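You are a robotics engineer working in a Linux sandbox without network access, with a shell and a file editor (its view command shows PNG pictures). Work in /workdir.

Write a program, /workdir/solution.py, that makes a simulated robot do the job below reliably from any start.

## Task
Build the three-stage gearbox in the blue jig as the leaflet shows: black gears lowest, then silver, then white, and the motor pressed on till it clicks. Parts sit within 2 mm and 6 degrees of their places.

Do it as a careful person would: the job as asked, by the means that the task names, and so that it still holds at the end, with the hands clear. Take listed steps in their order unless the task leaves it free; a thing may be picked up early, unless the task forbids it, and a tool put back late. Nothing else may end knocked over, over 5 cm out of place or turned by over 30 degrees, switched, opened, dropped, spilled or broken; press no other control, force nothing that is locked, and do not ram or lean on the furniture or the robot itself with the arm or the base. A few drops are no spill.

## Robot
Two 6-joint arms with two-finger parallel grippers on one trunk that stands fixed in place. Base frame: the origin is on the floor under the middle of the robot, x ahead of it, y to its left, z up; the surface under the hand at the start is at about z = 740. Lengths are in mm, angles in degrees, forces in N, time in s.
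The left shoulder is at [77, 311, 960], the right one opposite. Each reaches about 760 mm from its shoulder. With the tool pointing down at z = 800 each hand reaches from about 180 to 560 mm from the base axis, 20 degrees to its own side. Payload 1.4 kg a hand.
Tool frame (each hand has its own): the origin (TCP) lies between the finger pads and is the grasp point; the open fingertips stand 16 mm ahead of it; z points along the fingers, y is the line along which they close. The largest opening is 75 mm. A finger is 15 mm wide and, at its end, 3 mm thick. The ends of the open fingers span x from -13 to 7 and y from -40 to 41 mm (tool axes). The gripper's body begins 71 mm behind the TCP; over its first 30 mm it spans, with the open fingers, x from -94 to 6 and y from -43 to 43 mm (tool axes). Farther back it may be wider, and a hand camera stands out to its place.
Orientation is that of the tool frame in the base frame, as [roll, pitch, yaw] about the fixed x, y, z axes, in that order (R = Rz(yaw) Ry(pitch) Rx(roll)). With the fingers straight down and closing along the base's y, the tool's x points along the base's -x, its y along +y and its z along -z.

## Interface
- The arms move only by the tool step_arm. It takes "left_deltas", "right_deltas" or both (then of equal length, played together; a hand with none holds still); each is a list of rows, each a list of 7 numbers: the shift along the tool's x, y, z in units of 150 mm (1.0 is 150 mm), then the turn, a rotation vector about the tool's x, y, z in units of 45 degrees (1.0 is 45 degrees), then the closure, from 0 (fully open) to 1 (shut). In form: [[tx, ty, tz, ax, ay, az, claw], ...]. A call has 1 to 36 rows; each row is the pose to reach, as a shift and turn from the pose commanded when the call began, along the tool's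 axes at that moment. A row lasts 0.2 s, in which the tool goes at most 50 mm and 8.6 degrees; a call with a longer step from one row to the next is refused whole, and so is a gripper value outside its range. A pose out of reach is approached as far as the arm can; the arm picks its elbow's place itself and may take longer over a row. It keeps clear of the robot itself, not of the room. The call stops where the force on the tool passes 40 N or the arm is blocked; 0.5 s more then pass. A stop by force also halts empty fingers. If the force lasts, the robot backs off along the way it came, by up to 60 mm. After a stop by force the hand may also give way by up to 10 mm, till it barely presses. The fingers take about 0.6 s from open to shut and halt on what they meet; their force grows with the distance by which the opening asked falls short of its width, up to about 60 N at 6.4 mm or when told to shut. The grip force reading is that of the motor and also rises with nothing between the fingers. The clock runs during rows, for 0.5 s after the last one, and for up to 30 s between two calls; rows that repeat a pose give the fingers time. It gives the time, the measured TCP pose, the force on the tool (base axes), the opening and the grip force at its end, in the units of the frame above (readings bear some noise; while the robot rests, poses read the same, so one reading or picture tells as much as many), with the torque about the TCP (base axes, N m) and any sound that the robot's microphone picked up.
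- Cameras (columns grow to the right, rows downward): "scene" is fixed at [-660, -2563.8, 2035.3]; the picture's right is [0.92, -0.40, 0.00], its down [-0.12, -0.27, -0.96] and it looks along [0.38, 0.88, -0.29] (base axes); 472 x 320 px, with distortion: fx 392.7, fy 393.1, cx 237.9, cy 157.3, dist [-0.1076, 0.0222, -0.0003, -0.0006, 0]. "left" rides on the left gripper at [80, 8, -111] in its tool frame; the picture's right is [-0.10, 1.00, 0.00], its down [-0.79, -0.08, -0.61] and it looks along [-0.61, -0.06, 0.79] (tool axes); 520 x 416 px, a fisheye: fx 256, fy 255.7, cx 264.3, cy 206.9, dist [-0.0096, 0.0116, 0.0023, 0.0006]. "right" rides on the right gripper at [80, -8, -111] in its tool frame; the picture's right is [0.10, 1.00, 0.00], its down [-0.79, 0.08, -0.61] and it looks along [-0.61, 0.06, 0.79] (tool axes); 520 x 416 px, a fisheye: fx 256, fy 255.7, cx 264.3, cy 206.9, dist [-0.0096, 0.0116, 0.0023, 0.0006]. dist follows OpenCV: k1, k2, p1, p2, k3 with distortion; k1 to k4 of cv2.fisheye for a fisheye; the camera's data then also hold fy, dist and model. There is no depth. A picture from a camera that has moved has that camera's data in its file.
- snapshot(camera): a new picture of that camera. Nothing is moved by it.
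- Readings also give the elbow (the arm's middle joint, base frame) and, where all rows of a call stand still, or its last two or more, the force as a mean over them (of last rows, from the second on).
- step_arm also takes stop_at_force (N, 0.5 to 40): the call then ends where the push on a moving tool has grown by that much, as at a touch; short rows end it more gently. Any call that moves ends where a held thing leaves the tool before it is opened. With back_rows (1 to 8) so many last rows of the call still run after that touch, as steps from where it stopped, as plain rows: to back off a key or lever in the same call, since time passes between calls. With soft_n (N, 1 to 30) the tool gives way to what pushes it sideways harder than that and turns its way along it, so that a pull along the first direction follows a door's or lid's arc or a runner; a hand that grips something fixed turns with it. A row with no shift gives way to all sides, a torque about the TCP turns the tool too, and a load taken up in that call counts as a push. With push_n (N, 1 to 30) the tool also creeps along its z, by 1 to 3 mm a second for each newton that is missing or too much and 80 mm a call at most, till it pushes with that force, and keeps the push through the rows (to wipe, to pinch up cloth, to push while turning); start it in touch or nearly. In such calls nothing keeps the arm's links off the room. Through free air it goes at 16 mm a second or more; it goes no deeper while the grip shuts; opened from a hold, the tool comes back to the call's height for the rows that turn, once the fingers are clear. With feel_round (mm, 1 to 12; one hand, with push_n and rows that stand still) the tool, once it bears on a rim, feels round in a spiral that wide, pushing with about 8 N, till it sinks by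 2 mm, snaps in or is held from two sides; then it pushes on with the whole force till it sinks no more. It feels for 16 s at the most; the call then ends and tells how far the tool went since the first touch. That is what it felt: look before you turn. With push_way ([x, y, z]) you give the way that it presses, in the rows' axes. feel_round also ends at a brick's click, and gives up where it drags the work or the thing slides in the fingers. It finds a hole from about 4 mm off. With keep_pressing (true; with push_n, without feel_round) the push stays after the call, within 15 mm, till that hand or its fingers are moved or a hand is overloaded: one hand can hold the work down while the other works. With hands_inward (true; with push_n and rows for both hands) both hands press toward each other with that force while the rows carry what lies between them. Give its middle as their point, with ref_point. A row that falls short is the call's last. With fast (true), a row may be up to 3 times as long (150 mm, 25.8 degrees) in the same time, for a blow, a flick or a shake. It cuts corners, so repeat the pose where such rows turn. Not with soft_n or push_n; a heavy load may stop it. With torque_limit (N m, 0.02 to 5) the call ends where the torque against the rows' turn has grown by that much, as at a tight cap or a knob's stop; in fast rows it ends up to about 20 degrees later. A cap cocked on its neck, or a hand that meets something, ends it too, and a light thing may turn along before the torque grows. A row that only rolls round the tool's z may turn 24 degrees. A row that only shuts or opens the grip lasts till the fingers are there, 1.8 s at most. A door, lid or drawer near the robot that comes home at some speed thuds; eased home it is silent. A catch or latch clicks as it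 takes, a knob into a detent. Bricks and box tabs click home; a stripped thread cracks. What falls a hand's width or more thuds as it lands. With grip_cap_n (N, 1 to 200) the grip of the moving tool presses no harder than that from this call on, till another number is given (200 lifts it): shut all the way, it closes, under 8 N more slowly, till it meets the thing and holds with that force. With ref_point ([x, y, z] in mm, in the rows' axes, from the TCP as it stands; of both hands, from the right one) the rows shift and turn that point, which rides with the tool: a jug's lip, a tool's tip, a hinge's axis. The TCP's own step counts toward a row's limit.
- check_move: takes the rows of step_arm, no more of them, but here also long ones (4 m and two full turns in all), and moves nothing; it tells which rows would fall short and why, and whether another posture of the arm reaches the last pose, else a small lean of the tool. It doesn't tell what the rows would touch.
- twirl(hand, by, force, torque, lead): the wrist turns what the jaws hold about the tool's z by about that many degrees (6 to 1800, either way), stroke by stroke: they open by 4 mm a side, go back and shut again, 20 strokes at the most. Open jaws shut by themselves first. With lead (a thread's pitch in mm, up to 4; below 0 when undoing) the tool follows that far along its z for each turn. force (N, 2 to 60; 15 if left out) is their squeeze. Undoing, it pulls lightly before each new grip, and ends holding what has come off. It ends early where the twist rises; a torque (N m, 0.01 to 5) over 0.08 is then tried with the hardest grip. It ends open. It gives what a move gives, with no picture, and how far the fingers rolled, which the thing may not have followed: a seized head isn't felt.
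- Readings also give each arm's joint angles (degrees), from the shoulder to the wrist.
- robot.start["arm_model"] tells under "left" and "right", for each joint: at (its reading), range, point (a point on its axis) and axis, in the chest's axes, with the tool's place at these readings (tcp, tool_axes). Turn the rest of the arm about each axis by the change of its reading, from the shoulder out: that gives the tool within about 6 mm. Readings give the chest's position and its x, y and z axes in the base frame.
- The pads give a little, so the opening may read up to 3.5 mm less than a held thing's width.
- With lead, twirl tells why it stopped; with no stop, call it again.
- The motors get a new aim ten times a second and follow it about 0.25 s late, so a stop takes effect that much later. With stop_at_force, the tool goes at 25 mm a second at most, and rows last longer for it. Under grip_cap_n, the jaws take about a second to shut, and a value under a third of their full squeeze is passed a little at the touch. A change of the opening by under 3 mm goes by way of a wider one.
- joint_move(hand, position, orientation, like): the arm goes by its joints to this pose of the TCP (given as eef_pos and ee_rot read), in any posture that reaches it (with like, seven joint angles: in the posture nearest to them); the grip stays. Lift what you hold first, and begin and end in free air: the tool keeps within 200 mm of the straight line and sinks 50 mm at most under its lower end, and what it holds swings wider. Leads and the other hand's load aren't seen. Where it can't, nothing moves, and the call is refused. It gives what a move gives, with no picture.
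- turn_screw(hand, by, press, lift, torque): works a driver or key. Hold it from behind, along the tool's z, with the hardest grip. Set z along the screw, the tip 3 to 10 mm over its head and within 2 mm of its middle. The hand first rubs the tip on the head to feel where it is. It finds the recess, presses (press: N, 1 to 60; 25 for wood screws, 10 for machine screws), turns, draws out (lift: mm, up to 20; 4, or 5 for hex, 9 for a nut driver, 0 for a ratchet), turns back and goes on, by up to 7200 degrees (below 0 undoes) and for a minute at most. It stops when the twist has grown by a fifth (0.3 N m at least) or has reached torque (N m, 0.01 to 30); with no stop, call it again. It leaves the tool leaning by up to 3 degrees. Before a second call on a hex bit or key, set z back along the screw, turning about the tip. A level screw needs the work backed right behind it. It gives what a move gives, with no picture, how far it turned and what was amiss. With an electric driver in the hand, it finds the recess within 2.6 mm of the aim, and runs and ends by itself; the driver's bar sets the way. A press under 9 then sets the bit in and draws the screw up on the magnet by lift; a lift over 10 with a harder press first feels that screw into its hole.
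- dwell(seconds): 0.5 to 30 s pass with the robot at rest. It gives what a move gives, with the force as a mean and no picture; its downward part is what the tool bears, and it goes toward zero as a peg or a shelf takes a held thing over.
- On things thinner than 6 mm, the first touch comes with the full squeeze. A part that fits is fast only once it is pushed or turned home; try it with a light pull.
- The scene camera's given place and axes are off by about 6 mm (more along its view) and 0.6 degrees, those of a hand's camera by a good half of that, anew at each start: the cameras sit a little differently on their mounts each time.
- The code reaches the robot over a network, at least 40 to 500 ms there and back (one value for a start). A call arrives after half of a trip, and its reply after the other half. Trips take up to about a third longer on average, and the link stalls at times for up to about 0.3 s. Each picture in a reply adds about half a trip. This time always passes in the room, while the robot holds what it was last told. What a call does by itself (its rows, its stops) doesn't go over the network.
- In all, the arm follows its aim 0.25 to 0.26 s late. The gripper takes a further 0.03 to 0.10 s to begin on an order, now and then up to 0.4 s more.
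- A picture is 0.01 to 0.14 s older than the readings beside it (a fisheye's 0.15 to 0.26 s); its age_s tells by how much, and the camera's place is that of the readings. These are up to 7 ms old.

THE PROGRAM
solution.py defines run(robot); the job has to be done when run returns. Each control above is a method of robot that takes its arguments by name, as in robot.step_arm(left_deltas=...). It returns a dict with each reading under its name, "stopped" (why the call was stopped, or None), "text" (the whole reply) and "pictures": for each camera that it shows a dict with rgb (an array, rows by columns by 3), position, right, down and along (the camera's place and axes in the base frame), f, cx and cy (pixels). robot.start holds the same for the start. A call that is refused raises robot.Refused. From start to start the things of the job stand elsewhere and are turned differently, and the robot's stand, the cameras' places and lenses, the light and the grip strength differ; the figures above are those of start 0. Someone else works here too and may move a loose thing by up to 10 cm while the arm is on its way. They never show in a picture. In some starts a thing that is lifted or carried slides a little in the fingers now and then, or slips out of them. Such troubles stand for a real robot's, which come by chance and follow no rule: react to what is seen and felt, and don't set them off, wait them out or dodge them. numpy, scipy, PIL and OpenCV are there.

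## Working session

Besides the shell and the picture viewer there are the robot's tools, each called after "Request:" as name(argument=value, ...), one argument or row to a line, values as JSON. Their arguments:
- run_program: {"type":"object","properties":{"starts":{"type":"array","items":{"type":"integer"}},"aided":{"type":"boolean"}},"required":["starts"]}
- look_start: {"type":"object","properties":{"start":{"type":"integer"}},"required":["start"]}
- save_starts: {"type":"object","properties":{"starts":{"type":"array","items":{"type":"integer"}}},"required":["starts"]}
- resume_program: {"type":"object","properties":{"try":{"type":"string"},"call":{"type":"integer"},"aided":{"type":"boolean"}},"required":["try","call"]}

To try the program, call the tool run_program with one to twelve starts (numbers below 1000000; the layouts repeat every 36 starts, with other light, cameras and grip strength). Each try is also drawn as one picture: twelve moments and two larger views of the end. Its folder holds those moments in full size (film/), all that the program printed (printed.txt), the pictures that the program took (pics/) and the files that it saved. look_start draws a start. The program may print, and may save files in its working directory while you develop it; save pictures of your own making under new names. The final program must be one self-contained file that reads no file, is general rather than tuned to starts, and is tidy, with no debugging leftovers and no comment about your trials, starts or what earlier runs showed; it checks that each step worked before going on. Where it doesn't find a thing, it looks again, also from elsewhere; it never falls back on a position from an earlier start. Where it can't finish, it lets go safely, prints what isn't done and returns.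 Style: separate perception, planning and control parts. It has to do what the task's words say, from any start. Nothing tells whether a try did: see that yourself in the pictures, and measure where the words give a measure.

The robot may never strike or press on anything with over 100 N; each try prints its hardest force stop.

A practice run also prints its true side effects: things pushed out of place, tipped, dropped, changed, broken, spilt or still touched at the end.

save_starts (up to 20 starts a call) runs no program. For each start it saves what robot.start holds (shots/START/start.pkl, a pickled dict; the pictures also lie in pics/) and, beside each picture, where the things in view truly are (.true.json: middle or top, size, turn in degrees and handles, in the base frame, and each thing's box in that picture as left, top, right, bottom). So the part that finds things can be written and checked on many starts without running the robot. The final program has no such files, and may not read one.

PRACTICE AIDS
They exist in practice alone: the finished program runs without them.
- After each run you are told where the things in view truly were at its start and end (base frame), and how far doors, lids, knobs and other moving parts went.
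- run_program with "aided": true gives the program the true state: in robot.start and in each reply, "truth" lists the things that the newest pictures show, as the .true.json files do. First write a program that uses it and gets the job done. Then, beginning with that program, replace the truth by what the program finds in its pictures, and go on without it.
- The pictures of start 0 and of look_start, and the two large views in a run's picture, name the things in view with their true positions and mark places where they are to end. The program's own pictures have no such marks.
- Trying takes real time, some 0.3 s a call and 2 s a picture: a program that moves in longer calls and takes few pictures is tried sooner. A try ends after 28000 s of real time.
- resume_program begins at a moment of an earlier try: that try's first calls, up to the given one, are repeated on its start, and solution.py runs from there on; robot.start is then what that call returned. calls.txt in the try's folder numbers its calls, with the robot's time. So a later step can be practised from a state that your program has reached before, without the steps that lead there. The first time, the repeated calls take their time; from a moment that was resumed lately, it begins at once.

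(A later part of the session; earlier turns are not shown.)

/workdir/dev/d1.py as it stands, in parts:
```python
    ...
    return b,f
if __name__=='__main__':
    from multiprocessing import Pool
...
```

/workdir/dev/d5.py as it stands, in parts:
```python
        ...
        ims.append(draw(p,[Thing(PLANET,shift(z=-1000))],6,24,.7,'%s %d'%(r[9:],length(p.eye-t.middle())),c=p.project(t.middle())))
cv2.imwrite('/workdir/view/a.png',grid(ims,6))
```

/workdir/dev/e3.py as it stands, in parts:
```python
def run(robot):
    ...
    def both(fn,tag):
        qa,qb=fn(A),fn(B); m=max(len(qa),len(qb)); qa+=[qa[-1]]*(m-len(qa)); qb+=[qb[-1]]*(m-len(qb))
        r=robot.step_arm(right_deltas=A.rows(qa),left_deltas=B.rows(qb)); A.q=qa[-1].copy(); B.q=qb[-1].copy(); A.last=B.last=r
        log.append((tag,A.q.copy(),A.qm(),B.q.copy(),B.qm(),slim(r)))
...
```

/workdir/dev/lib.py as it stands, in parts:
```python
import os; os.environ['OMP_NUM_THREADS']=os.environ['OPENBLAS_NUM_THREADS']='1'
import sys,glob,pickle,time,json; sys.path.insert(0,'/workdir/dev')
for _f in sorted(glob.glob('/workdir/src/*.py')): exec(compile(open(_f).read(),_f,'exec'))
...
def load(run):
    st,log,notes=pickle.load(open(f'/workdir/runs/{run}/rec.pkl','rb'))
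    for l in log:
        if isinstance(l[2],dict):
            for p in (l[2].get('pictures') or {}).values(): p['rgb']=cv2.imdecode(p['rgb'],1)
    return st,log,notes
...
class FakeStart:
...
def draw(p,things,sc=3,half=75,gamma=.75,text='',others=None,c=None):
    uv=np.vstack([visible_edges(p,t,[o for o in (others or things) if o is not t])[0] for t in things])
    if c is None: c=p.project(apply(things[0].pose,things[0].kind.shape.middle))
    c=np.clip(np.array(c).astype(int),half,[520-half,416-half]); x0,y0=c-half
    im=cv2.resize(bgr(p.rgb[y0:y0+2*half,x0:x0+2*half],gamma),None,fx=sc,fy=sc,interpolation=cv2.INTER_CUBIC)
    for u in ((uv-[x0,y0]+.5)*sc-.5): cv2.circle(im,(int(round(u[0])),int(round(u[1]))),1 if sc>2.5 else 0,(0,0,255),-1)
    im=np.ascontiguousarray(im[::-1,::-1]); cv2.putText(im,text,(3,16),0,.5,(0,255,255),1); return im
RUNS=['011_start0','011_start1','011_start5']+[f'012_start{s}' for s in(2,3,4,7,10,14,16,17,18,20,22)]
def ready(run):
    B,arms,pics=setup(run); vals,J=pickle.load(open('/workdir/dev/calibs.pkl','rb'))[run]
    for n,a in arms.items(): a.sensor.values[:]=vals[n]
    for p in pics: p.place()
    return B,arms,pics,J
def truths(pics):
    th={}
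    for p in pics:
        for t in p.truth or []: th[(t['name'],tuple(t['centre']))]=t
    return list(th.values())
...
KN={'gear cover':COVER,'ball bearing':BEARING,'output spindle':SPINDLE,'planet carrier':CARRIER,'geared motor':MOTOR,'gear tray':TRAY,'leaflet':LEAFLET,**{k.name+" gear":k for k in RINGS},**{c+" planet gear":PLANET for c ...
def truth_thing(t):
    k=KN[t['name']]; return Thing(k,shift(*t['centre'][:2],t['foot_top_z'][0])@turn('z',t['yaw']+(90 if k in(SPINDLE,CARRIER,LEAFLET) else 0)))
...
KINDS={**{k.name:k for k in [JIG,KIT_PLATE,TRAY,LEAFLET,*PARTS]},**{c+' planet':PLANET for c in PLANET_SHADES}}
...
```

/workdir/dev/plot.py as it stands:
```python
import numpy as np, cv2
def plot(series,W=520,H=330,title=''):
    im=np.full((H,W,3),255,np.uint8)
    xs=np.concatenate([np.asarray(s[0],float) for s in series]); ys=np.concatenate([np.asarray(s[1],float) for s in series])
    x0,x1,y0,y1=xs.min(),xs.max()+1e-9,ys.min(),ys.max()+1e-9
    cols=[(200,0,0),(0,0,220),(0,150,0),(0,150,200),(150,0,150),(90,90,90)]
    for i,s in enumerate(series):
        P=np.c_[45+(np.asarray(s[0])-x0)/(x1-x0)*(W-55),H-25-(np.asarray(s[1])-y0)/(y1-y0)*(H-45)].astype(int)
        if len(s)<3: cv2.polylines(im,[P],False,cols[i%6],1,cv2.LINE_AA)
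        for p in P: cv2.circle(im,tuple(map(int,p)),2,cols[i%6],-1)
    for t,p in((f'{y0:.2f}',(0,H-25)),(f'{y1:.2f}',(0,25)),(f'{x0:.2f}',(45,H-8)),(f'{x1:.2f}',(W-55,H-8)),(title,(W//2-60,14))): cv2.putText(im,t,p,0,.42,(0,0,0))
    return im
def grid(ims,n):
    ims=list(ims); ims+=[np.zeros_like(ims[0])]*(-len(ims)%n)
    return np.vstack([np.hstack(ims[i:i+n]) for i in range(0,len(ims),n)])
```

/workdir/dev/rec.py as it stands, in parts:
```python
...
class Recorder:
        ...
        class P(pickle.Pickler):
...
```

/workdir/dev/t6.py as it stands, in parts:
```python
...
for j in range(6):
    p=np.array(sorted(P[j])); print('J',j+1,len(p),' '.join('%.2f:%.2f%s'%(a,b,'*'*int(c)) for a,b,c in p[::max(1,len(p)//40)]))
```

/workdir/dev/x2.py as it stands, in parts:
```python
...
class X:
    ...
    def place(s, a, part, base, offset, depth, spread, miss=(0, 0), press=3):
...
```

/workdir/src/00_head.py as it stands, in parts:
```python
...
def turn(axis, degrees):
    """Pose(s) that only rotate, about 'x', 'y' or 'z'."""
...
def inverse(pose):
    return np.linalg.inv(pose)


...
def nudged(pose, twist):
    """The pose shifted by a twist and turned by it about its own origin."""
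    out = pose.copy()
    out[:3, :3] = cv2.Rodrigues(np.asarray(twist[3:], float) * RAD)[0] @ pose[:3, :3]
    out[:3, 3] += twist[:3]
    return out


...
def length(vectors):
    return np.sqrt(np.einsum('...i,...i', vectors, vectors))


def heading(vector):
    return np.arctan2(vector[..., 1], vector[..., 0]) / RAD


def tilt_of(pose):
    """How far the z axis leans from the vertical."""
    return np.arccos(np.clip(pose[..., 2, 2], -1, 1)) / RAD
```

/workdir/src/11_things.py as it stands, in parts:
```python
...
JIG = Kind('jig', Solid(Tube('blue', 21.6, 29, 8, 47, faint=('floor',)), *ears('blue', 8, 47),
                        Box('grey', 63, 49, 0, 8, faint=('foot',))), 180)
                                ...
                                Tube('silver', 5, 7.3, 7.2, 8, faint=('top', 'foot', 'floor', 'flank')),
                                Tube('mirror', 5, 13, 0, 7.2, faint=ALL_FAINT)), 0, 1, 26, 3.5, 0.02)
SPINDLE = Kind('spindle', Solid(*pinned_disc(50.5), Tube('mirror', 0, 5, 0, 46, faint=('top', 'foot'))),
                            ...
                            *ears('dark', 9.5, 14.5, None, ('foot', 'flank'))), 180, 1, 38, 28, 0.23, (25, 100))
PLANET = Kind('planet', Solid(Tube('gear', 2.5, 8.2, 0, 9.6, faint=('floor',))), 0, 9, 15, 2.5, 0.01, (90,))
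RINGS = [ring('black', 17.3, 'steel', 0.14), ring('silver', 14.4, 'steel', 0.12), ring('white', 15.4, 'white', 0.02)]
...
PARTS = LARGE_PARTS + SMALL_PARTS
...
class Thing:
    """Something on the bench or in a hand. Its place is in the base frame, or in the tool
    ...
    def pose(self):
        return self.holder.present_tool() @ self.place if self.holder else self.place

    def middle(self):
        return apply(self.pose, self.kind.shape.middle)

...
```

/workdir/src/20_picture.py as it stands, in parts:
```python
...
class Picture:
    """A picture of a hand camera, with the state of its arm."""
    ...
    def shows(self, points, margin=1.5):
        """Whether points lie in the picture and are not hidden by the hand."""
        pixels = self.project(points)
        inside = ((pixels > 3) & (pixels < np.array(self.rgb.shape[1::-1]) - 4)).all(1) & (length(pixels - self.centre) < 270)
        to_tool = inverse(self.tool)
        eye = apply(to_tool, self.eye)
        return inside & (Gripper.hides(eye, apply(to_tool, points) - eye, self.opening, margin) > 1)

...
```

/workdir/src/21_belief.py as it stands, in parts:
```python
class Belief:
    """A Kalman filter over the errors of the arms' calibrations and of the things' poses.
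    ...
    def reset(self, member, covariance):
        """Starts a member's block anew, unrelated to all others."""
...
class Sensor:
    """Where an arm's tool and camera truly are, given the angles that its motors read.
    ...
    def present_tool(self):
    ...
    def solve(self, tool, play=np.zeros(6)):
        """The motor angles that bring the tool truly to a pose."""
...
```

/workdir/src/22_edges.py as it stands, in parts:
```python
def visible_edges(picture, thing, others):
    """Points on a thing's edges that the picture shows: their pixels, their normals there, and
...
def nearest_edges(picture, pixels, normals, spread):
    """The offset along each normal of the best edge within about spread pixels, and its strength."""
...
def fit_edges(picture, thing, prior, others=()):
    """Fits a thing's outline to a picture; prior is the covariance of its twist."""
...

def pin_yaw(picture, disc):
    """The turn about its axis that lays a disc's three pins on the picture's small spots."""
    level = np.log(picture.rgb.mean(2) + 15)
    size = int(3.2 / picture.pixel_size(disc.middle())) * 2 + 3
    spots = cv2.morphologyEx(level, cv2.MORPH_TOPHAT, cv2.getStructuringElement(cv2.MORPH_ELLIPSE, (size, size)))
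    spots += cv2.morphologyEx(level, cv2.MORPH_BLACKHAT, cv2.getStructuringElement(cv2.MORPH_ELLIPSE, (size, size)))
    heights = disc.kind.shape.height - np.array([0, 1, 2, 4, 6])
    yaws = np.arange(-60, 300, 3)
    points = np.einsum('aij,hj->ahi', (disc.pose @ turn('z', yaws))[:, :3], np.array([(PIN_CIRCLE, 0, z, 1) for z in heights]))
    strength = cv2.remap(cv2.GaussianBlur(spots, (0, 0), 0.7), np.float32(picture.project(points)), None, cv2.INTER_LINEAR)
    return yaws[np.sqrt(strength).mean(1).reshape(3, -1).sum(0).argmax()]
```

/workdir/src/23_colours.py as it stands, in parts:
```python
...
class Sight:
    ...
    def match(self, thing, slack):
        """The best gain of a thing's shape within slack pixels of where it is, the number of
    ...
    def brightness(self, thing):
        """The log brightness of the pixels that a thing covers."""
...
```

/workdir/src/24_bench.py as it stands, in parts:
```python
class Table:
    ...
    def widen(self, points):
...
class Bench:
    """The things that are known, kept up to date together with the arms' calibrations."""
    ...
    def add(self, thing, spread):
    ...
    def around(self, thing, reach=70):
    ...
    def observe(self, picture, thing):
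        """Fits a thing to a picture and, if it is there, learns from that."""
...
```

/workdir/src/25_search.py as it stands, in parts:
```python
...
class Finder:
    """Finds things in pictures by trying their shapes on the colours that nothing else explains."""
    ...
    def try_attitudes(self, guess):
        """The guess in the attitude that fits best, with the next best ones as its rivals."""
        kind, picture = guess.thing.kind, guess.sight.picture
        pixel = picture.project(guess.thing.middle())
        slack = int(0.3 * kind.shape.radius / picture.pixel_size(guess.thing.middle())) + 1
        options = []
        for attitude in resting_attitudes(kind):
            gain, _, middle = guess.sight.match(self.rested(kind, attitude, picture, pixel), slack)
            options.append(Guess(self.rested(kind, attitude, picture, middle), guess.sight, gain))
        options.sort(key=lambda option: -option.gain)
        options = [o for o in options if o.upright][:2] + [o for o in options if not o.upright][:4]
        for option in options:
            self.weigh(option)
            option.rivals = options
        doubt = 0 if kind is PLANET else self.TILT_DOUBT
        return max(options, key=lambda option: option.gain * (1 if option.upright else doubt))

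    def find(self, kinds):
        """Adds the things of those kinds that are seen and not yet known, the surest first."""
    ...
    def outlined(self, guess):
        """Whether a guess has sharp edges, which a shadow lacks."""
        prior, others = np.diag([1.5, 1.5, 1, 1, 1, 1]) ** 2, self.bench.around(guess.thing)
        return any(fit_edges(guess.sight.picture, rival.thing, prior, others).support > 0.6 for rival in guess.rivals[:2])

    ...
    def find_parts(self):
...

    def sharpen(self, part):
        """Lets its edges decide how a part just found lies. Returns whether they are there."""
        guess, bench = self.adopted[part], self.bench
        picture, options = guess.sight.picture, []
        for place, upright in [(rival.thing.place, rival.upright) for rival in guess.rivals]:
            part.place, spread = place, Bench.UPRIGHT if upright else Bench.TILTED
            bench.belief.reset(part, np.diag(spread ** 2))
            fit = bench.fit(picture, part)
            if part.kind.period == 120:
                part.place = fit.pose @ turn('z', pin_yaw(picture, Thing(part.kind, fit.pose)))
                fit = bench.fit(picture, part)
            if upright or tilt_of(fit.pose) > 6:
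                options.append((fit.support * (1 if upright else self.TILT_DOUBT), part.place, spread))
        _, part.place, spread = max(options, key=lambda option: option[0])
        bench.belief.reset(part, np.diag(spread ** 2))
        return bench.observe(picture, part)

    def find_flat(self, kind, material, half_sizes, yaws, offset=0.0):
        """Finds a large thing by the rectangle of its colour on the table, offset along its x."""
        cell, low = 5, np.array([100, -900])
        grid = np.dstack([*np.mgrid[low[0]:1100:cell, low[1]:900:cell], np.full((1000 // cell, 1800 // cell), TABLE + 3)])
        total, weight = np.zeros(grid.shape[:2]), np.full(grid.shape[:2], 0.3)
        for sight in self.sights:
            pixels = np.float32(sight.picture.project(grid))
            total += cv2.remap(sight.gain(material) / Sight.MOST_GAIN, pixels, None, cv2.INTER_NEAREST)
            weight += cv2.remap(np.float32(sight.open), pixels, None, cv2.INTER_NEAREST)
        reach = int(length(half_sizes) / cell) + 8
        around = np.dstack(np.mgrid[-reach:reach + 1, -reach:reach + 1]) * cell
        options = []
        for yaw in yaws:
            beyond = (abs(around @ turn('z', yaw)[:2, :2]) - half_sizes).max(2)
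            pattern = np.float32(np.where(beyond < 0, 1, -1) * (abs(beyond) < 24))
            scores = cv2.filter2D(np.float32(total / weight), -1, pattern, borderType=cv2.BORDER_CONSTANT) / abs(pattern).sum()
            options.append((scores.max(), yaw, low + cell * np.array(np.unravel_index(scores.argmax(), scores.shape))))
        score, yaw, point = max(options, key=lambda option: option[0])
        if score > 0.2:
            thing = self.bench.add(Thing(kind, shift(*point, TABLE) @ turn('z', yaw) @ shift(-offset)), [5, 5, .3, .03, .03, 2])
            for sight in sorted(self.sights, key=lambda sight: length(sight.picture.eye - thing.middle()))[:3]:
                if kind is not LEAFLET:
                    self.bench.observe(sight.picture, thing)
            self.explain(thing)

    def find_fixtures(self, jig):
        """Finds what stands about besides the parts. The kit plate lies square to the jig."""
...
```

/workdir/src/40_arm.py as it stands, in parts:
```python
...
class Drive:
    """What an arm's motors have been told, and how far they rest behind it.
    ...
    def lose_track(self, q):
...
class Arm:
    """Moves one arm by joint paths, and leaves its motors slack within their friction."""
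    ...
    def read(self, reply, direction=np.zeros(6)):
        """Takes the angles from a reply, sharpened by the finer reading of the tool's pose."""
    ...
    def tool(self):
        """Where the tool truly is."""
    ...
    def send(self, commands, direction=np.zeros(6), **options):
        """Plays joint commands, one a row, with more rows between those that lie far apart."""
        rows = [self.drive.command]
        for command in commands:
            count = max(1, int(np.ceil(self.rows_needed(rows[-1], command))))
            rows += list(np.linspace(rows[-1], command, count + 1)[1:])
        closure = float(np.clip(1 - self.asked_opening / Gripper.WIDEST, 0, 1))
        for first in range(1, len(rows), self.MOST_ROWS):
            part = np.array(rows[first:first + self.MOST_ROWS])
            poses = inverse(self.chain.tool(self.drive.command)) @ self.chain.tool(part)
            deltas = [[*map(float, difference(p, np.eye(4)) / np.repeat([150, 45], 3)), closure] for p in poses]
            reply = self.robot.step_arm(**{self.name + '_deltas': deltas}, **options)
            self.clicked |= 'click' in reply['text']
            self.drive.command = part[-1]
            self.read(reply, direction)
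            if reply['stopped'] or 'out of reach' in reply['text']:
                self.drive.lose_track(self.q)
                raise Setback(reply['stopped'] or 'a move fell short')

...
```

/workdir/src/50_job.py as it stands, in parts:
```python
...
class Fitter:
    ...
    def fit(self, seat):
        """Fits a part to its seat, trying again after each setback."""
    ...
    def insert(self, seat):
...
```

```bash
cd /workdir; cat > dev/pu.py <<'EOF'
from lib import *
# pulse statistics: lead of the pulse relative to rest vs step
R=[]
for run in sys.argv[1:]:
    st,log,notes=load(run); B=Belief(); arms={n:Arm(FakeStart(st),n,B) for n in('right','left')}
    for name,kw,rep,_ in log:
        if name!='step_arm': continue
        n='left' if 'left_deltas' in kw else 'right'; a=arms[n]; rows=np.array(kw[n+'_deltas']); q0=a.q.copy(); c0=a.chain.tool(a.drive.command)
        cm=a.chain.solve(np.array([c0@nudged(np.eye(4),r[:6]*np.repeat([150,45],3)) for r in rows])); a.drive.command=cm[-1]; a.read(rep)
        if rep['stopped']: a.drive.lose_track(a.q)
        if len(rows)==3 and abs(cm[0]-cm[1]).max()<1e-3: R.append(np.r_[cm[0]-cm[2],a.q-q0,cm[2]-q0])
R=np.array(R); print(len(R))
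for j in range(6):
    L=R[:,j]+R[:,12+j]-Drive.SAG[j]; m=abs(R[:,j])>.1; L=L[m]; d=R[m,6+j]
    print('J',j+1,len(L))
    for s in(1,-1):
        o=np.argsort(L*s); o=o[L[o]*s>0]
        if j in(1,2): print('  ',s,' '.join('%.2f:%.2f'%(L[i]*s,d[i]*s) for i in o))
EOF
cd dev; python3 pu.py 024_start1 024_start4 024_start14 024_start20; tail -30 ../runs/024_start20/trace.txt | cut -c1-200
```

```text
142
J 1 0
J 2 17
   1 0.75:0.16 0.87:0.19 1.31:0.07 1.84:0.05 1.85:0.02 2.12:0.21 2.12:-0.01 2.16:0.03 2.16:0.43 2.16:0.03 2.25:0.09 2.32:0.31 2.44:0.95 2.45:0.06 2.49:0.03 2.50:0.81
   -1 2.29:0.23
J 3 0
   1 
   -1 
J 4 101
J 5 36
J 6 99
 168      see hover jig 0.81/4 
 168      see hover cover 0.67/3 
 168      see hover spindle 0.52/1  [428.6  50.6 803.9] yaw -60.4 tilt 0.3 TRUE ou [430.0, 48.0] z803 yaw -29 tilt 1
 173      settle 0.77 in 5 [-1.6  -0.11 -1.44  0.3   0.55  0.61] [-1.17  0.47 -1.62  0.39  0.5   0.33]
 174     dip 10.6 [ -0.77   0.51 -46.59   0.01   0.01   0.35] [-0.05  0.65  0.12 -0.12 -0.03 -0.02]
 176     press 5 [ -0.83   0.7  -46.7    0.05  -0.01   0.36] [-1.7  1.   6. ] False
 177    hover 46 [-1.32  0.91] q [-35.  35.  69.  57.  -0.  -4.]
 177      settle 0.40 in 0 [-0.68  0.41 -1.22 -0.03 -0.1   0.33] [-0.68  0.41 -1.22 -0.03 -0.1   0.33]
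 178      see hover jig 0.87/3 
 178      see hover cover 0.70/4 
 178      see hover spindle 0.53/1  [426.4  51.6 803.7] yaw -60.1 tilt 0.6 TRUE ou [428.0, 49.0] z803 yaw -28 tilt 1
 179      settle 0.34 in 1 [-0.72 -0.14 -1.25 -0.05 -0.02  0.34] [-0.53  0.39 -0.97 -0.   -0.04  0.09]
 180     dip 10.0 [  1.83  -1.24 -43.75  -0.57  -0.83   0.11] [-0.01  1.    0.08 -0.05 -0.    0.02]
 182     press 5 [  3.2   -2.26 -34.64  -1.04  -1.56   0.1 ] [-0.8 -0.2  2.2] False
 184     grip 51.0 -> 50.8 0N [425.38  52.01 815.41]
 186      see check_seat jig 0.83/2 
 186      see check_seat cover 0.74/2 
 186      see check_seat spindle 0.59/6 
 186    SEAT spindle 0.60/1 [ 0.06  0.13 -0.9   0.49  0.88 -0.1 ] [426.   51.8 752.5] yaw -63.3 tilt 0.8 TRUE ou [426.0, 49.0] z753 yaw -28 tilt 0
 186 == STEP 4 black planet clock 262 cpu 24 []
 186   plan planet -0.72 [ 638.5 -138.2  740. ] yaw 0.0 tilt 0.0 right pitch 36 cost 7.4 
 189      see inspect planet 0.81/5  [ 628.9 -142.1  748. ] yaw 174.0 tilt 110.7 TRUE bl [633.0, -143.0] z740 yaw 148 tilt 0
 189  SETBACK no grasp reaches the planet
 190  SETBACK no grasp reaches the planet
 191  SETBACK no grasp reaches the planet
 192  SETBACK no grasp reaches the planet
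 193  SETBACK no grasp reaches the planet
 193  SETBACK no grasp reaches the planet
 193  SETBACK no grasp reaches the planet
 193  SETBACK no grasp reaches the planet
```

```bash
cd /workdir; cat > dev/i1.py <<'EOF'
from lib import *
import copy
def scene(run,start=None):
    """yields (bench, picture, note) for each noted picture with the things known at that time"""
    st,log,notes=load(run); st0=load(start)[0] if start else st
    for n in notes:
        if not isinstance(n,dict) or 'known' not in n: continue
        def make(n=n):
            b=Bench(); a=Arm(FakeStart(st0),n['arm'],b.belief); s=a.sensor; s.values=n['values'].copy(); b.belief.reset(s,np.diag((Sensor.SPREAD*.03)**2))
            p=Picture(log[n['call']][2]['pictures'][n['arm']],s,n['play'],n['opening']); s.q,s.play=p.q,p.play; p.truth=log[n['call']][2].get('truth'); p.call=n['call']
            b.table.widen([[100,-900],[1000,-900],[1000,900],[100,900]])
            for k,T,held,fitted in n['known']:
                t=b.add(Thing(KINDS[k],inverse(s.present_tool())@T if held else T,s if held else None,fitted=fitted),[.3]*6 if fitted or KINDS[k] not in PARTS else Bench.UPRIGHT)
            return b,p
        yield n,make
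if __name__=='__main__':
    ims=[]
    for run in sys.argv[1:]:
        for n,make in scene(run):
            if n['tag']!='inspect' or not n['things']: continue
            b,p=make(); kind=KINDS[n['things'][0][0]]; f=Finder(b,[p]); at=n['things'][0][1][:3,3]
            found=sorted(f.find([kind]),key=lambda t:length(t.middle()-at))
            if not found: print(run,p.call,'none'); continue
            t=found[0]; g=f.adopted[t]; s=''
            for r in g.rivals:
                t.place=r.thing.place; b.belief.reset(t,np.diag((Bench.UPRIGHT if r.upright else Bench.TILTED)**2)); fit=b.fit(p,t); s+=' [%.0f/%.0f %.0f>%.0f d%.2f s%.2f n%d]'%(tilt_of(r.thing.place),heading(r.thing.place[:3,0]),r.gain,heading(fit.pose[:3,0]),r.density,fit.support,fit.count)
            f.sharpen(t); u=min([u for u in p.truth if KN.get(u['name']) is kind],key=lambda u:length(t.middle()-u['centre']))
            print(run,p.call,kind.name,'true yaw %.0f tilt %.0f'%(u['yaw'],u['tilt']),'-> %.0f %.0f'%(heading(t.pose[:3,0]),tilt_of(t.pose)),s)
            ims.append(draw(p,[t],3 if kind.shape.radius<20 else 1.875,50 if kind.shape.radius<20 else 80,text=f'{run} {p.call}'))
    cv2.imwrite('/workdir/view/a.png',grid(ims,5))
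EOF
cd dev; python3 i1.py 024_start1 024_start4 024_start14 024_start20 | cut -c1-260
```

```text
024_start1 51 cover true yaw -158 tilt 0 -> 22 0  [0/30 10002>36 d2.23 s0.73 n295] [0/15 9813>22 d2.21 s0.78 n290] [15/-44 9380>-45 d2.26 s0.32 n304] [15/-74 9194>-79 d1.99 s0.35 n289] [15/-60 8872>-60 d2.44 s0.33 n306] [15/-30 8943>-27 d1.92 s0.37 n302]
024_start1 66 cover true yaw 100 tilt 0 -> 87 0  [0/105 11158>100 d2.48 s0.80 n286] [0/90 10679>87 d2.37 s0.71 n289] [15/150 10124>152 d2.29 s0.34 n299] [15/136 10125>138 d2.17 s0.37 n260] [15/90 10297>103 d2.40 s0.50 n275] [15/164 9837>165 d2.28 s0.34 n303]
024_start1 109 bearing true yaw 47 tilt 0 -> -0 0  [0/0 2141>-0 d2.04 s0.75 n173]
024_start4 49 cover true yaw 53 tilt 0 -> 45 0  [0/135 16003>134 d2.31 s0.30 n227] [0/45 15682>46 d2.33 s0.30 n226] [15/46 16702>48 d2.30 s0.32 n232] [15/134 16854>131 d2.28 s0.32 n227] [15/60 16928>57 d2.32 s0.26 n238] [15/-136 16346>-136 d2.31 s0.27 n229]
024_start4 74 bearing true yaw -140 tilt 0 -> 0 0  [0/0 1950>0 d1.75 s0.88 n181]
024_start4 101 spindle true yaw -135 tilt 0 -> -119 57  [0/0 7466>2 d2.57 s0.67 n170] [70/-30 2282>-2 d1.29 s0.40 n140] [70/-150 2947>-164 d1.52 s0.27 n163] [70/90 2983>109 d1.46 s0.31 n174] [70/180 3092>-172 d1.34 s0.39 n132]
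024_start4 131 planet true yaw 112 tilt 0 -> 161 93  [0/0 1207>0 d2.25 s0.53 n85] [90/150 1252>155 d2.43 s0.70 n87] [90/0 1236>161 d2.47 s0.74 n79] [90/120 1224>125 d2.48 s0.53 n87] [90/30 1131>-153 d2.50 s0.55 n77]
024_start14 48 cover true yaw 180 tilt 0 -> 160 0  [0/0 12751>-0 d2.43 s0.80 n215] [0/165 11766>160 d2.23 s0.72 n215] [15/180 12141>180 d2.45 s0.84 n214] [15/166 11948>168 d2.33 s0.71 n214] [15/0 11897>-0 d2.38 s0.83 n214] [15/-0 11918>-0 d2.14 s0.83 n214]
024_start14 75 bearing true yaw -111 tilt 0 -> -0 0  [0/0 1879>-0 d1.86 s0.72 n170]
024_start14 87 bearing true yaw -112 tilt 0 -> -0 0  [0/0 1966>0 d1.90 s0.79 n170]
024_start14 111 spindle true yaw -158 tilt 0 -> -91 62  [0/0 6477>-0 d2.49 s0.61 n151] [70/-150 2894>-175 d1.55 s0.25 n149] [70/-60 2859>-44 d1.50 s0.24 n150] [70/180 2320>-170 d1.54 s0.24 n169] [70/-30 2375>-19 d1.52 s0.35 n165]
024_start14 141 planet true yaw -171 tilt 0 -> -113 113  [0/0 1173>-0 d2.19 s0.76 n86] [90/60 1164>-113 d2.28 s0.79 n77] [90/150 1163>143 d2.21 s0.57 n88] [90/0 1093>10 d1.96 s0.73 n79] [90/30 1092>17 d1.95 s0.78 n77]
024_start14 165 planet true yaw 30 tilt 0 -> -139 109  [0/0 1365>0 d2.35 s0.69 n91] [90/120 1319>117 d2.21 s0.71 n90] [90/30 1309>-139 d2.21 s0.80 n82] [90/0 1215>-13 d1.92 s0.59 n84] [90/150 1213>-22 d1.94 s0.59 n93]
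024_start20 49 cover true yaw -1 tilt 0 -> 167 0  [0/0 13019>-1 d2.68 s0.81 n217] [0/165 11516>167 d2.38 s0.68 n219] [15/180 12405>179 d2.57 s0.81 n215] [15/-0 12296>-0 d2.45 s0.74 n213] [15/0 11472>0 d2.70 s0.50 n224] [15/-14 11059>-22 d2.35 s0.71 n213]
024_start20 77 bearing true yaw 129 tilt 0 -> -0 0  [0/0 2271>-0 d1.95 s0.83 n181]
024_start20 90 bearing true yaw 129 tilt 0 -> -0 0  [0/0 2257>-0 d1.90 s0.73 n183]
024_start20 103 bearing true yaw 128 tilt 0 -> -0 0  [0/0 2364>-0 d2.03 s0.75 n181]
024_start20 116 bearing true yaw 128 tilt 0 -> 0 0  [0/0 2301>0 d1.97 s0.76 n181]
024_start20 143 spindle true yaw -16 tilt 0 -> 104 60  [0/0 7154>-6 d2.68 s0.63 n150] [70/-150 3587>-141 d1.78 s0.26 n142] [70/-120 3219>-121 d1.86 s0.31 n160] [70/120 3131>117 d1.77 s0.26 n163] [70/150 3179>127 d1.56 s0.39 n135]
024_start20 188 planet true yaw 148 tilt 0 -> -80 109  [0/0 1689>-0 d2.56 s0.64 n97] [90/0 1597>174 d2.30 s0.81 n90] [90/90 1569>-80 d2.25 s0.81 n90] [90/60 1504>51 d2.07 s0.64 n90] [90/30 1474>-142 d2.03 s0.53 n91]
```

View /workdir/view/a.png

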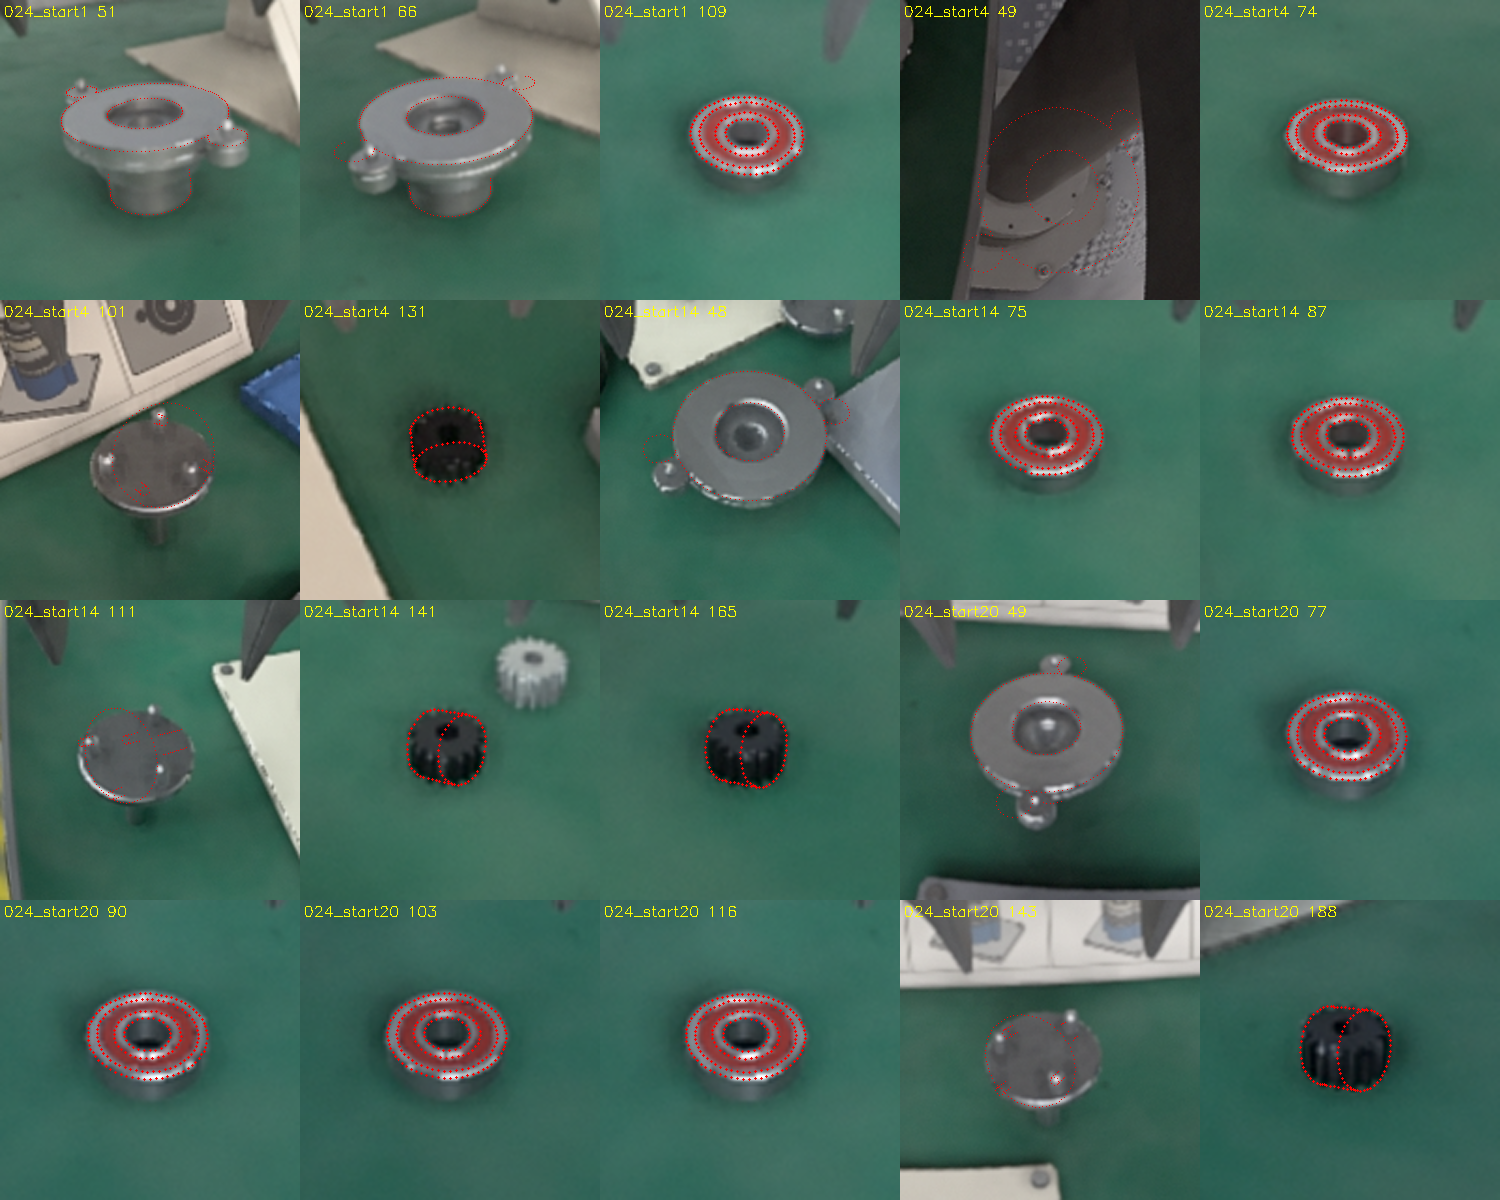

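```bash
cd /workdir; python3 - <<'EOF'
import re
def sub(f,a,b,n=1):
    s=open(f'src/{f}.py').read(); assert s.count(a)>=1,(f,a); open(f'src/{f}.py','w').write(s.replace(a,b) if n==0 else s.replace(a,b,n))
open('dev/ed.py','w').write('''def sub(f,a,b,n=1):
    f=f'/workdir/{f}.py' if '/' in f else f'/workdir/src/{f}.py'; s=open(f).read(); assert s.count(a)>=1,(f,a); open(f,'w').write(s.replace(a,b) if n==0 else s.replace(a,b,n))
def between(f,a,b,new):
    f=f'/workdir/{f}.py' if '/' in f else f'/workdir/src/{f}.py'; s=open(f).read(); i=s.index(a); j=s.index(b,i+1) if b else len(s); open(f,'w').write(s[:i]+new+s[j:])
''')
EOF
python3 - <<'EOF'
import sys; sys.path.insert(0,'/workdir/dev')
from ed import *
sub('22_edges','''def pin_yaw(picture, disc):''','''def ear_yaw(picture, thing, others):
    """The turn about its axis that lays a housing part's ears on the picture's edges."""
    def support(yaw):
        pixels, normals, jacobian = visible_edges(picture, Thing(thing.kind, thing.pose @ turn('z', yaw)), others)
        ear = abs(jacobian[:, 3:] @ thing.pose[:3, 2]) > 1e-3
        if not ear.any():
            return 0
        offsets, strength = nearest_edges(picture, pixels[ear], normals[ear], 1.2)
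        return np.sum(np.exp(-(offsets / 1.5) ** 2) * np.sqrt(np.minimum(strength / 8, 1)) - 0.4)

    return max(range(-90, 90, 3), key=support)


def pin_yaw(picture, disc):''')
between('25_search','    def sharpen(','    def find_flat','''    def sharpen(self, part):
        """Lets its edges decide how a part just found lies. Returns whether they are there."""
        guess, bench = self.adopted[part], self.bench
        picture, options = guess.sight.picture, []
        rivals = [rival for rival in guess.rivals if rival.gain > 0.8 * guess.gain]
        for place, upright in [(rival.thing.place, rival.upright) for rival in rivals]:
            part.place, spread = place, Bench.UPRIGHT if upright else Bench.TILTED
            bench.belief.reset(part, np.diag(spread ** 2))
            fit = bench.fit(picture, part)
            if part.kind.period:
                found = Thing(part.kind, fit.pose)
                yaw = pin_yaw(picture, found) if part.kind.period == 120 else ear_yaw(picture, found, bench.around(part))
                part.place = fit.pose @ turn('z', yaw)
                fit = bench.fit(picture, part)
            if upright or tilt_of(fit.pose) > 6:
                options.append((fit.support * (1 if upright else self.TILT_DOUBT), part.place, spread))
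        if not options:
            return False
        _, part.place, spread = max(options, key=lambda option: option[0])
        bench.belief.reset(part, np.diag(spread ** 2))
        return bench.observe(picture, part)

''')
sub('25_search','''        doubt = 0 if kind is PLANET else self.TILT_DOUBT
        return max(options, key=lambda option: option.gain * (1 if option.upright else doubt))''','''        return max(options, key=lambda option: option.gain * (1 if option.upright else self.TILT_DOUBT))''')
sub('11_things',"0, 9, 15, 2.5, 0.01, (90,))","0, 9, 15, 2.5, 0.01)")
sub('11_things',"0, 1, 26, 3.5, 0.02)","0, 1, 26, 3, 0.02)")
sub('dev/i1',"for r in g.rivals:\n                t.place=r.thing.place;","keep=t.place\n            for r,pl in [(r,r.thing.place) for r in g.rivals][:0]:\n                t.place=pl;")
sub('dev/i1',"b.table.widen([[100,-900],[1000,-900],[1000,900],[100,900]])","b.table.widen([[200,-700],[900,-700],[900,700],[200,700]])")
EOF
cd dev; python3 i1.py 024_start1 024_start4 024_start14 024_start20 | cut -c1-260; cat p1.py
```

```text
024_start1 51 cover true yaw -158 tilt 0 -> 22 1 
024_start1 66 cover true yaw 100 tilt 0 -> 100 1 
024_start1 109 bearing true yaw 47 tilt 0 -> -0 0 
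024_start4 49 cover true yaw 53 tilt 0 -> 53 0 
024_start4 74 bearing true yaw -140 tilt 0 -> 0 0 
024_start4 101 spindle true yaw -135 tilt 0 -> -46 0 
024_start4 131 planet true yaw 40 tilt 0 -> -0 0 
024_start14 48 cover true yaw 180 tilt 0 -> 180 0 
024_start14 75 bearing true yaw -111 tilt 0 -> -0 0 
024_start14 87 bearing true yaw -112 tilt 0 -> -0 0 
024_start14 111 spindle true yaw -158 tilt 0 -> 51 0 
024_start14 141 planet true yaw -171 tilt 0 -> -0 0 
024_start14 165 planet true yaw 30 tilt 0 -> 0 0 
024_start20 49 cover true yaw -1 tilt 0 -> -1 0 
024_start20 77 bearing true yaw 129 tilt 0 -> -0 0 
024_start20 90 bearing true yaw 129 tilt 0 -> -0 0 
024_start20 103 bearing true yaw 128 tilt 0 -> -0 0 
024_start20 116 bearing true yaw 128 tilt 0 -> 0 0 
024_start20 143 spindle true yaw -16 tilt 0 -> -48 1 
024_start20 188 planet true yaw 148 tilt 0 -> -0 0 
from d1 import *
cv2.setNumThreads(1)
def go(r):
    B,arms,pics,J=ready(r); S=[p for i,p in enumerate(p for p in pics if p.tag=='survey') if i%7]; out=[]
    b0=Bench(); a0=[Arm(FakeStart(load(r)[0]),n,b0.belief) for n in('right','left')]; st,log,notes=load(r); byname={a.name:a for a in a0}
    S0=[Picture(log[n[2]][2]['pictures'][n[1]],byname[n[1]].sensor,n[3],n[4]) for n in notes if n[0]=='survey']; S0=[p for i,p in enumerate(S0) if i%7]
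    t0=time.time(); j=Scout(b0,a0,None).find_jig(S0); out.append('jig %s %.1fs'%(difference(j.pose,J)[[0,1,5]].round(),time.time()-t0))
    b=Bench(); b.belief=B; B.covariance*=.02; jig=b.add(Thing(JIG,J),[.1]*6); f=Finder(b,S); f.find_fixtures(jig); f.find_parts()
    t0=time.time(); P=Planner(b,[arms['right'],arms['left']]); 
    for kind,z in [(COVER,22),(BEARING,51),(SPINDLE,13),(PLANET,64),(RINGS[0],56),(CARRIER,64.5),(RINGS[1],74),(RINGS[2],89),(MOTOR,95)]:
        for t in [t for t in b.things if t.kind is kind]:
            try:
                p=P.plan(t,J@shift(z=z)@turn('z',-90*(kind.period==120))); out.append('%s:%s%.0f/%.0f%s'%(kind.name[:2],p.arm.name[0],180-tilt_of(p.grasp),p.cost,'*' if p.relay is not None else ''))
            except Setback as e: out.append(kind.name[:2]+':FAIL')
    print(r[9:],J[:2,3].round(),'%.0fs'%(time.time()-t0),[k.name for k in PARTS if b.lacks(k)],' '.join(out),flush=True)
from multiprocessing import Pool
with Pool(2) as P: P.map(go,sys.argv[1:] or RUNS,1)
```

```bash
cd /workdir/dev; cat d1.py; sed -i 's/\.support > 0.6 for rival in guess.rivals\[:2\])/.support > 0.6 for rival in guess.rivals[:2])/' ../src/25_search.py; cat > d2.py <<'EOF'
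from d1 import *
cv2.setNumThreads(1)
def go(r):
    B,arms,pics,J=ready(r); S=[p for i,p in enumerate(p for p in pics if p.tag=='survey') if i%7]; T=[t for t in truths(S) if 'planet gear' in t['name']]; out=[]
    def outlined(s,g):
        prior, others = np.diag([1.5, 1.5, 1, 1, 1, 1]) ** 2, s.bench.around(g.thing)
        f=fit_edges(g.sight.picture,g.thing,prior,others); u=min(T,key=lambda t:length(t['centre'][:2]-g.thing.middle()[:2])); ok=length(u['centre'][:2]-g.thing.middle()[:2])<14
        out.append((u['name'][0] if ok else 'X',f.support,g.density,g.gain,np.percentile(np.concatenate([x.brightness(g.thing) for x in s.sights]),60))); return ok
    Finder.outlined=outlined; PLANET.count=14
    b=Bench(); b.belief=B; B.covariance*=.02; jig=b.add(Thing(JIG,J),[.1]*6); f=Finder(b,S); f.find_fixtures(jig); f.find_parts()
    print(r[9:],' '.join('%s%.2f/%.1f/%.0f/%.1f'%o for o in out if o[0]=='X' or o[1]<.62 or o[2]<1),'n',sum(o[0]!='X' for o in out),flush=True)
from multiprocessing import Pool
with Pool(2) as P: P.map(go,sys.argv[1:] or RUNS,1)
EOF
python3 d2.py
```

```text
from lib import *
def detect(r,verbose=True):
    B,arms,pics,J=ready(r); S=[p for i,p in enumerate(p for p in pics if p.tag=='survey') if i%7]; b=Bench(); b.belief=B; t0=time.time()
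    B.covariance*=.02
    jig=b.add(Thing(JIG,J),[.1]*6); f=Finder(b,S); t1=time.time()
    f.find_fixtures(jig); t2=time.time()
    sup=[]; ol=f.outlined; T=truths(pics)
    def outl(g):
        v=max(fit_edges(g.sight.picture,rv.thing,np.diag([1.5,1.5,1,1,1,1])**2,b.around(g.thing)).support for rv in g.rivals[:2]); sup.append((min([length(g.thing.middle()[:2]-u['centre'][:2]) for u in T if KN[u['name']] is g.thing.kind]+[99])<9,round(float(v),2))); return ol(g)
    f.outlined=outl
    f.find_parts(); ev={t:(g.gain,g.density) for t,g in f.adopted.items()}
    T=truths(pics); out=[]
    for t in b.things[1:]:
        if 0: out.append('plate %s'%difference(inverse(J)@t.pose,np.eye(4))[[0,1,5]])
        c=[u for u in T if KN[u['name']] is t.kind]
        if not c: continue
        u=min(c,key=lambda u:length(t.middle()[:2]-u['centre'][:2])); e=t.middle()[:2]-u['centre'][:2]; dy=wrap(heading(t.pose[:3,0])-u['yaw']-(90 if t.kind is LEAFLET else 0),t.kind.period) if t.kind.period>=180 else 0
        bad=t.kind is PLANET and abs(t.shade-PLANET_SHADES[u['name'].split()[0]])>.22
        if bad or length(e)>8 or abs(dy)>15 or abs(tilt_of(t.pose)-u['tilt'])>10 or (t in ev and ev[t][1]<1.0): out.append('%s %s %.0f tilt %.0f/%.0f %s %.2f'%(u['name'],e.round(),dy,tilt_of(t.pose),u['tilt'],np.round(ev.get(t,0),1),t.shade))
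    print(r,'%.1f %.1f %.1f s'%(t1-t0,t2-t1,time.time()-t2),'LACKS',[k.name for k in PARTS+[KIT_PLATE,TRAY,LEAFLET] if b.lacks(k)],' | '.join(out),'T',sorted(v for k,v in sup if k)[:3],'F',sorted(v for k,v in sup if not k)[-3:],np.sort([t.shade for t in b.things if t.kind is PLANET])[2:7],flush=True)
    return b,f
if __name__=='__main__':
    from multiprocessing import Pool
    cv2.setNumThreads(1)
    def go(r): detect(r)
    with Pool(2) as P: P.map(go,sys.argv[1:] or RUNS,1)
0 X0.37/1.4/664/0.5 X0.29/1.1/632/0.8 X0.29/1.5/624/0.5 X0.21/0.8/540/0.6 X0.36/0.9/510/0.6 b0.69/0.9/482/-0.9 n 8
1 X0.42/1.0/802/0.5 X0.29/1.5/582/0.5 X0.56/1.2/336/0.6 X0.47/1.0/324/0.7 b0.69/0.9/265/-1.0 X0.43/1.3/180/-1.4 X0.24/0.8/177/0.6 X0.11/0.8/83/-0.5 X0.10/0.8/74/-0.4 n 9
2 X0.17/2.2/668/0.4 X0.22/1.9/634/0.4 X0.35/2.6/548/0.4 X0.31/1.1/542/0.5 X0.32/1.4/472/0.5 X0.37/1.4/345/0.6 X0.32/1.5/330/0.5 X0.48/1.0/269/0.4 X0.41/1.1/203/0.4 X0.40/1.8/175/0.3 X0.00/1.0/69/0.5 n 9
5 X0.39/0.9/292/0.6 X0.31/1.0/201/0.6 n 9
3 X0.36/2.0/1081/0.3 X0.23/2.9/993/0.3 X0.42/1.6/956/0.4 X0.35/2.7/960/0.1 X0.41/1.0/645/0.5 X0.24/1.7/501/-1.6 X0.30/1.0/275/0.6 X0.28/1.2/262/0.1 X0.24/1.1/261/0.6 X0.16/2.6/238/-0.5 X0.17/1.7/215/-0.4 X0.19/1.6/167/-0.3 X0.44/1.2/160/-0.8 X0.25/1.2/98/-0.2 X0.20/1.6/69/-0.3 n 8
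4 X0.23/1.5/336/-1.7 X0.22/1.0/216/-1.2 n 8
7 X0.28/1.5/704/0.6 X0.26/2.3/650/0.5 X0.34/2.3/611/0.2 X0.28/0.7/465/0.7 X0.52/0.7/465/0.8 X0.35/0.8/430/0.9 X0.26/0.8/427/0.8 X0.24/1.0/424/0.6 X0.34/1.2/374/0.6 X0.31/0.7/331/0.9 X0.21/0.7/291/0.7 n 8
10 X0.48/1.4/549/0.5 X0.50/1.0/171/0.7 X0.18/1.2/108/-0.7 X0.36/1.0/97/-1.5 n 9
16 X0.41/0.7/281/0.6 n 9
14 X0.50/0.9/384/0.1 n 9
17 X0.57/1.6/207/0.5 X0.20/1.1/96/-1.7 n 9
18 X0.44/0.8/441/0.6 X0.55/1.1/365/0.6 X0.50/0.9/340/0.6 X0.33/0.8/310/0.6 X0.45/1.0/408/0.5 n 9
20 X0.24/2.5/1303/-1.6 X0.33/3.0/1222/-1.7 X0.12/2.2/1045/-1.5 X0.37/1.1/310/-1.4 X0.16/1.4/256/-1.6 X0.46/0.9/97/-1.2 n 9
22 X0.47/1.5/371/0.5 X0.30/0.8/200/0.7 X0.22/1.2/166/-1.4 X0.24/0.9/115/-1.5 X0.42/1.4/64/0.2 n 9
```

```bash
cd /workdir/dev; cat > d3.py <<'EOF'
from d1 import *
ims=[]
for r in sys.argv[1:]:
    B,arms,pics,J=ready(r); S=[p for i,p in enumerate(p for p in pics if p.tag=='survey') if i%7]; T=[t for t in truths(pics) if 'planet gear' in t['name']]
    b=Bench(); b.belief=B; B.covariance*=.02; jig=b.add(Thing(JIG,J),[.1]*6); f=Finder(b,S); f.find_fixtures(jig); f.find_parts()
    print(r,len(T))
    for u in T:
        if min(length(t.middle()[:2]-u['centre'][:2]) for t in b.things if t.kind is PLANET)>14:
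            t=truth_thing(u); print(u['name'],u['centre'],u['foot_top_z'])
            for s in sorted([s for s in f.sights if s.picture.shows(t.middle()[None])[0]],key=lambda s:length(s.picture.eye-t.middle()))[:3]:
                g=s.match(t,6); ims.append(draw(s.picture,[t],4,40,text='%s d%.0f g%.0f n%.0f'%(r[9:],length(s.picture.eye-t.middle()),g[0],g[1])))
cv2.imwrite('/workdir/view/a.png',grid(ims,4))
EOF
python3 d3.py 011_start0 012_start3 012_start4 012_start7
```

```text
011_start0 9
black planet gear [518.0, -230.0, 749.0] [744.0, 754.0]
012_start3 9
black planet gear [518.0, -185.0, 749.0] [744.0, 754.0]
012_start4 9
black planet gear [522.0, -85.0, 749.0] [744.0, 754.0]
012_start7 9
black planet gear [571.0, -329.0, 749.0] [744.0, 754.0]
```

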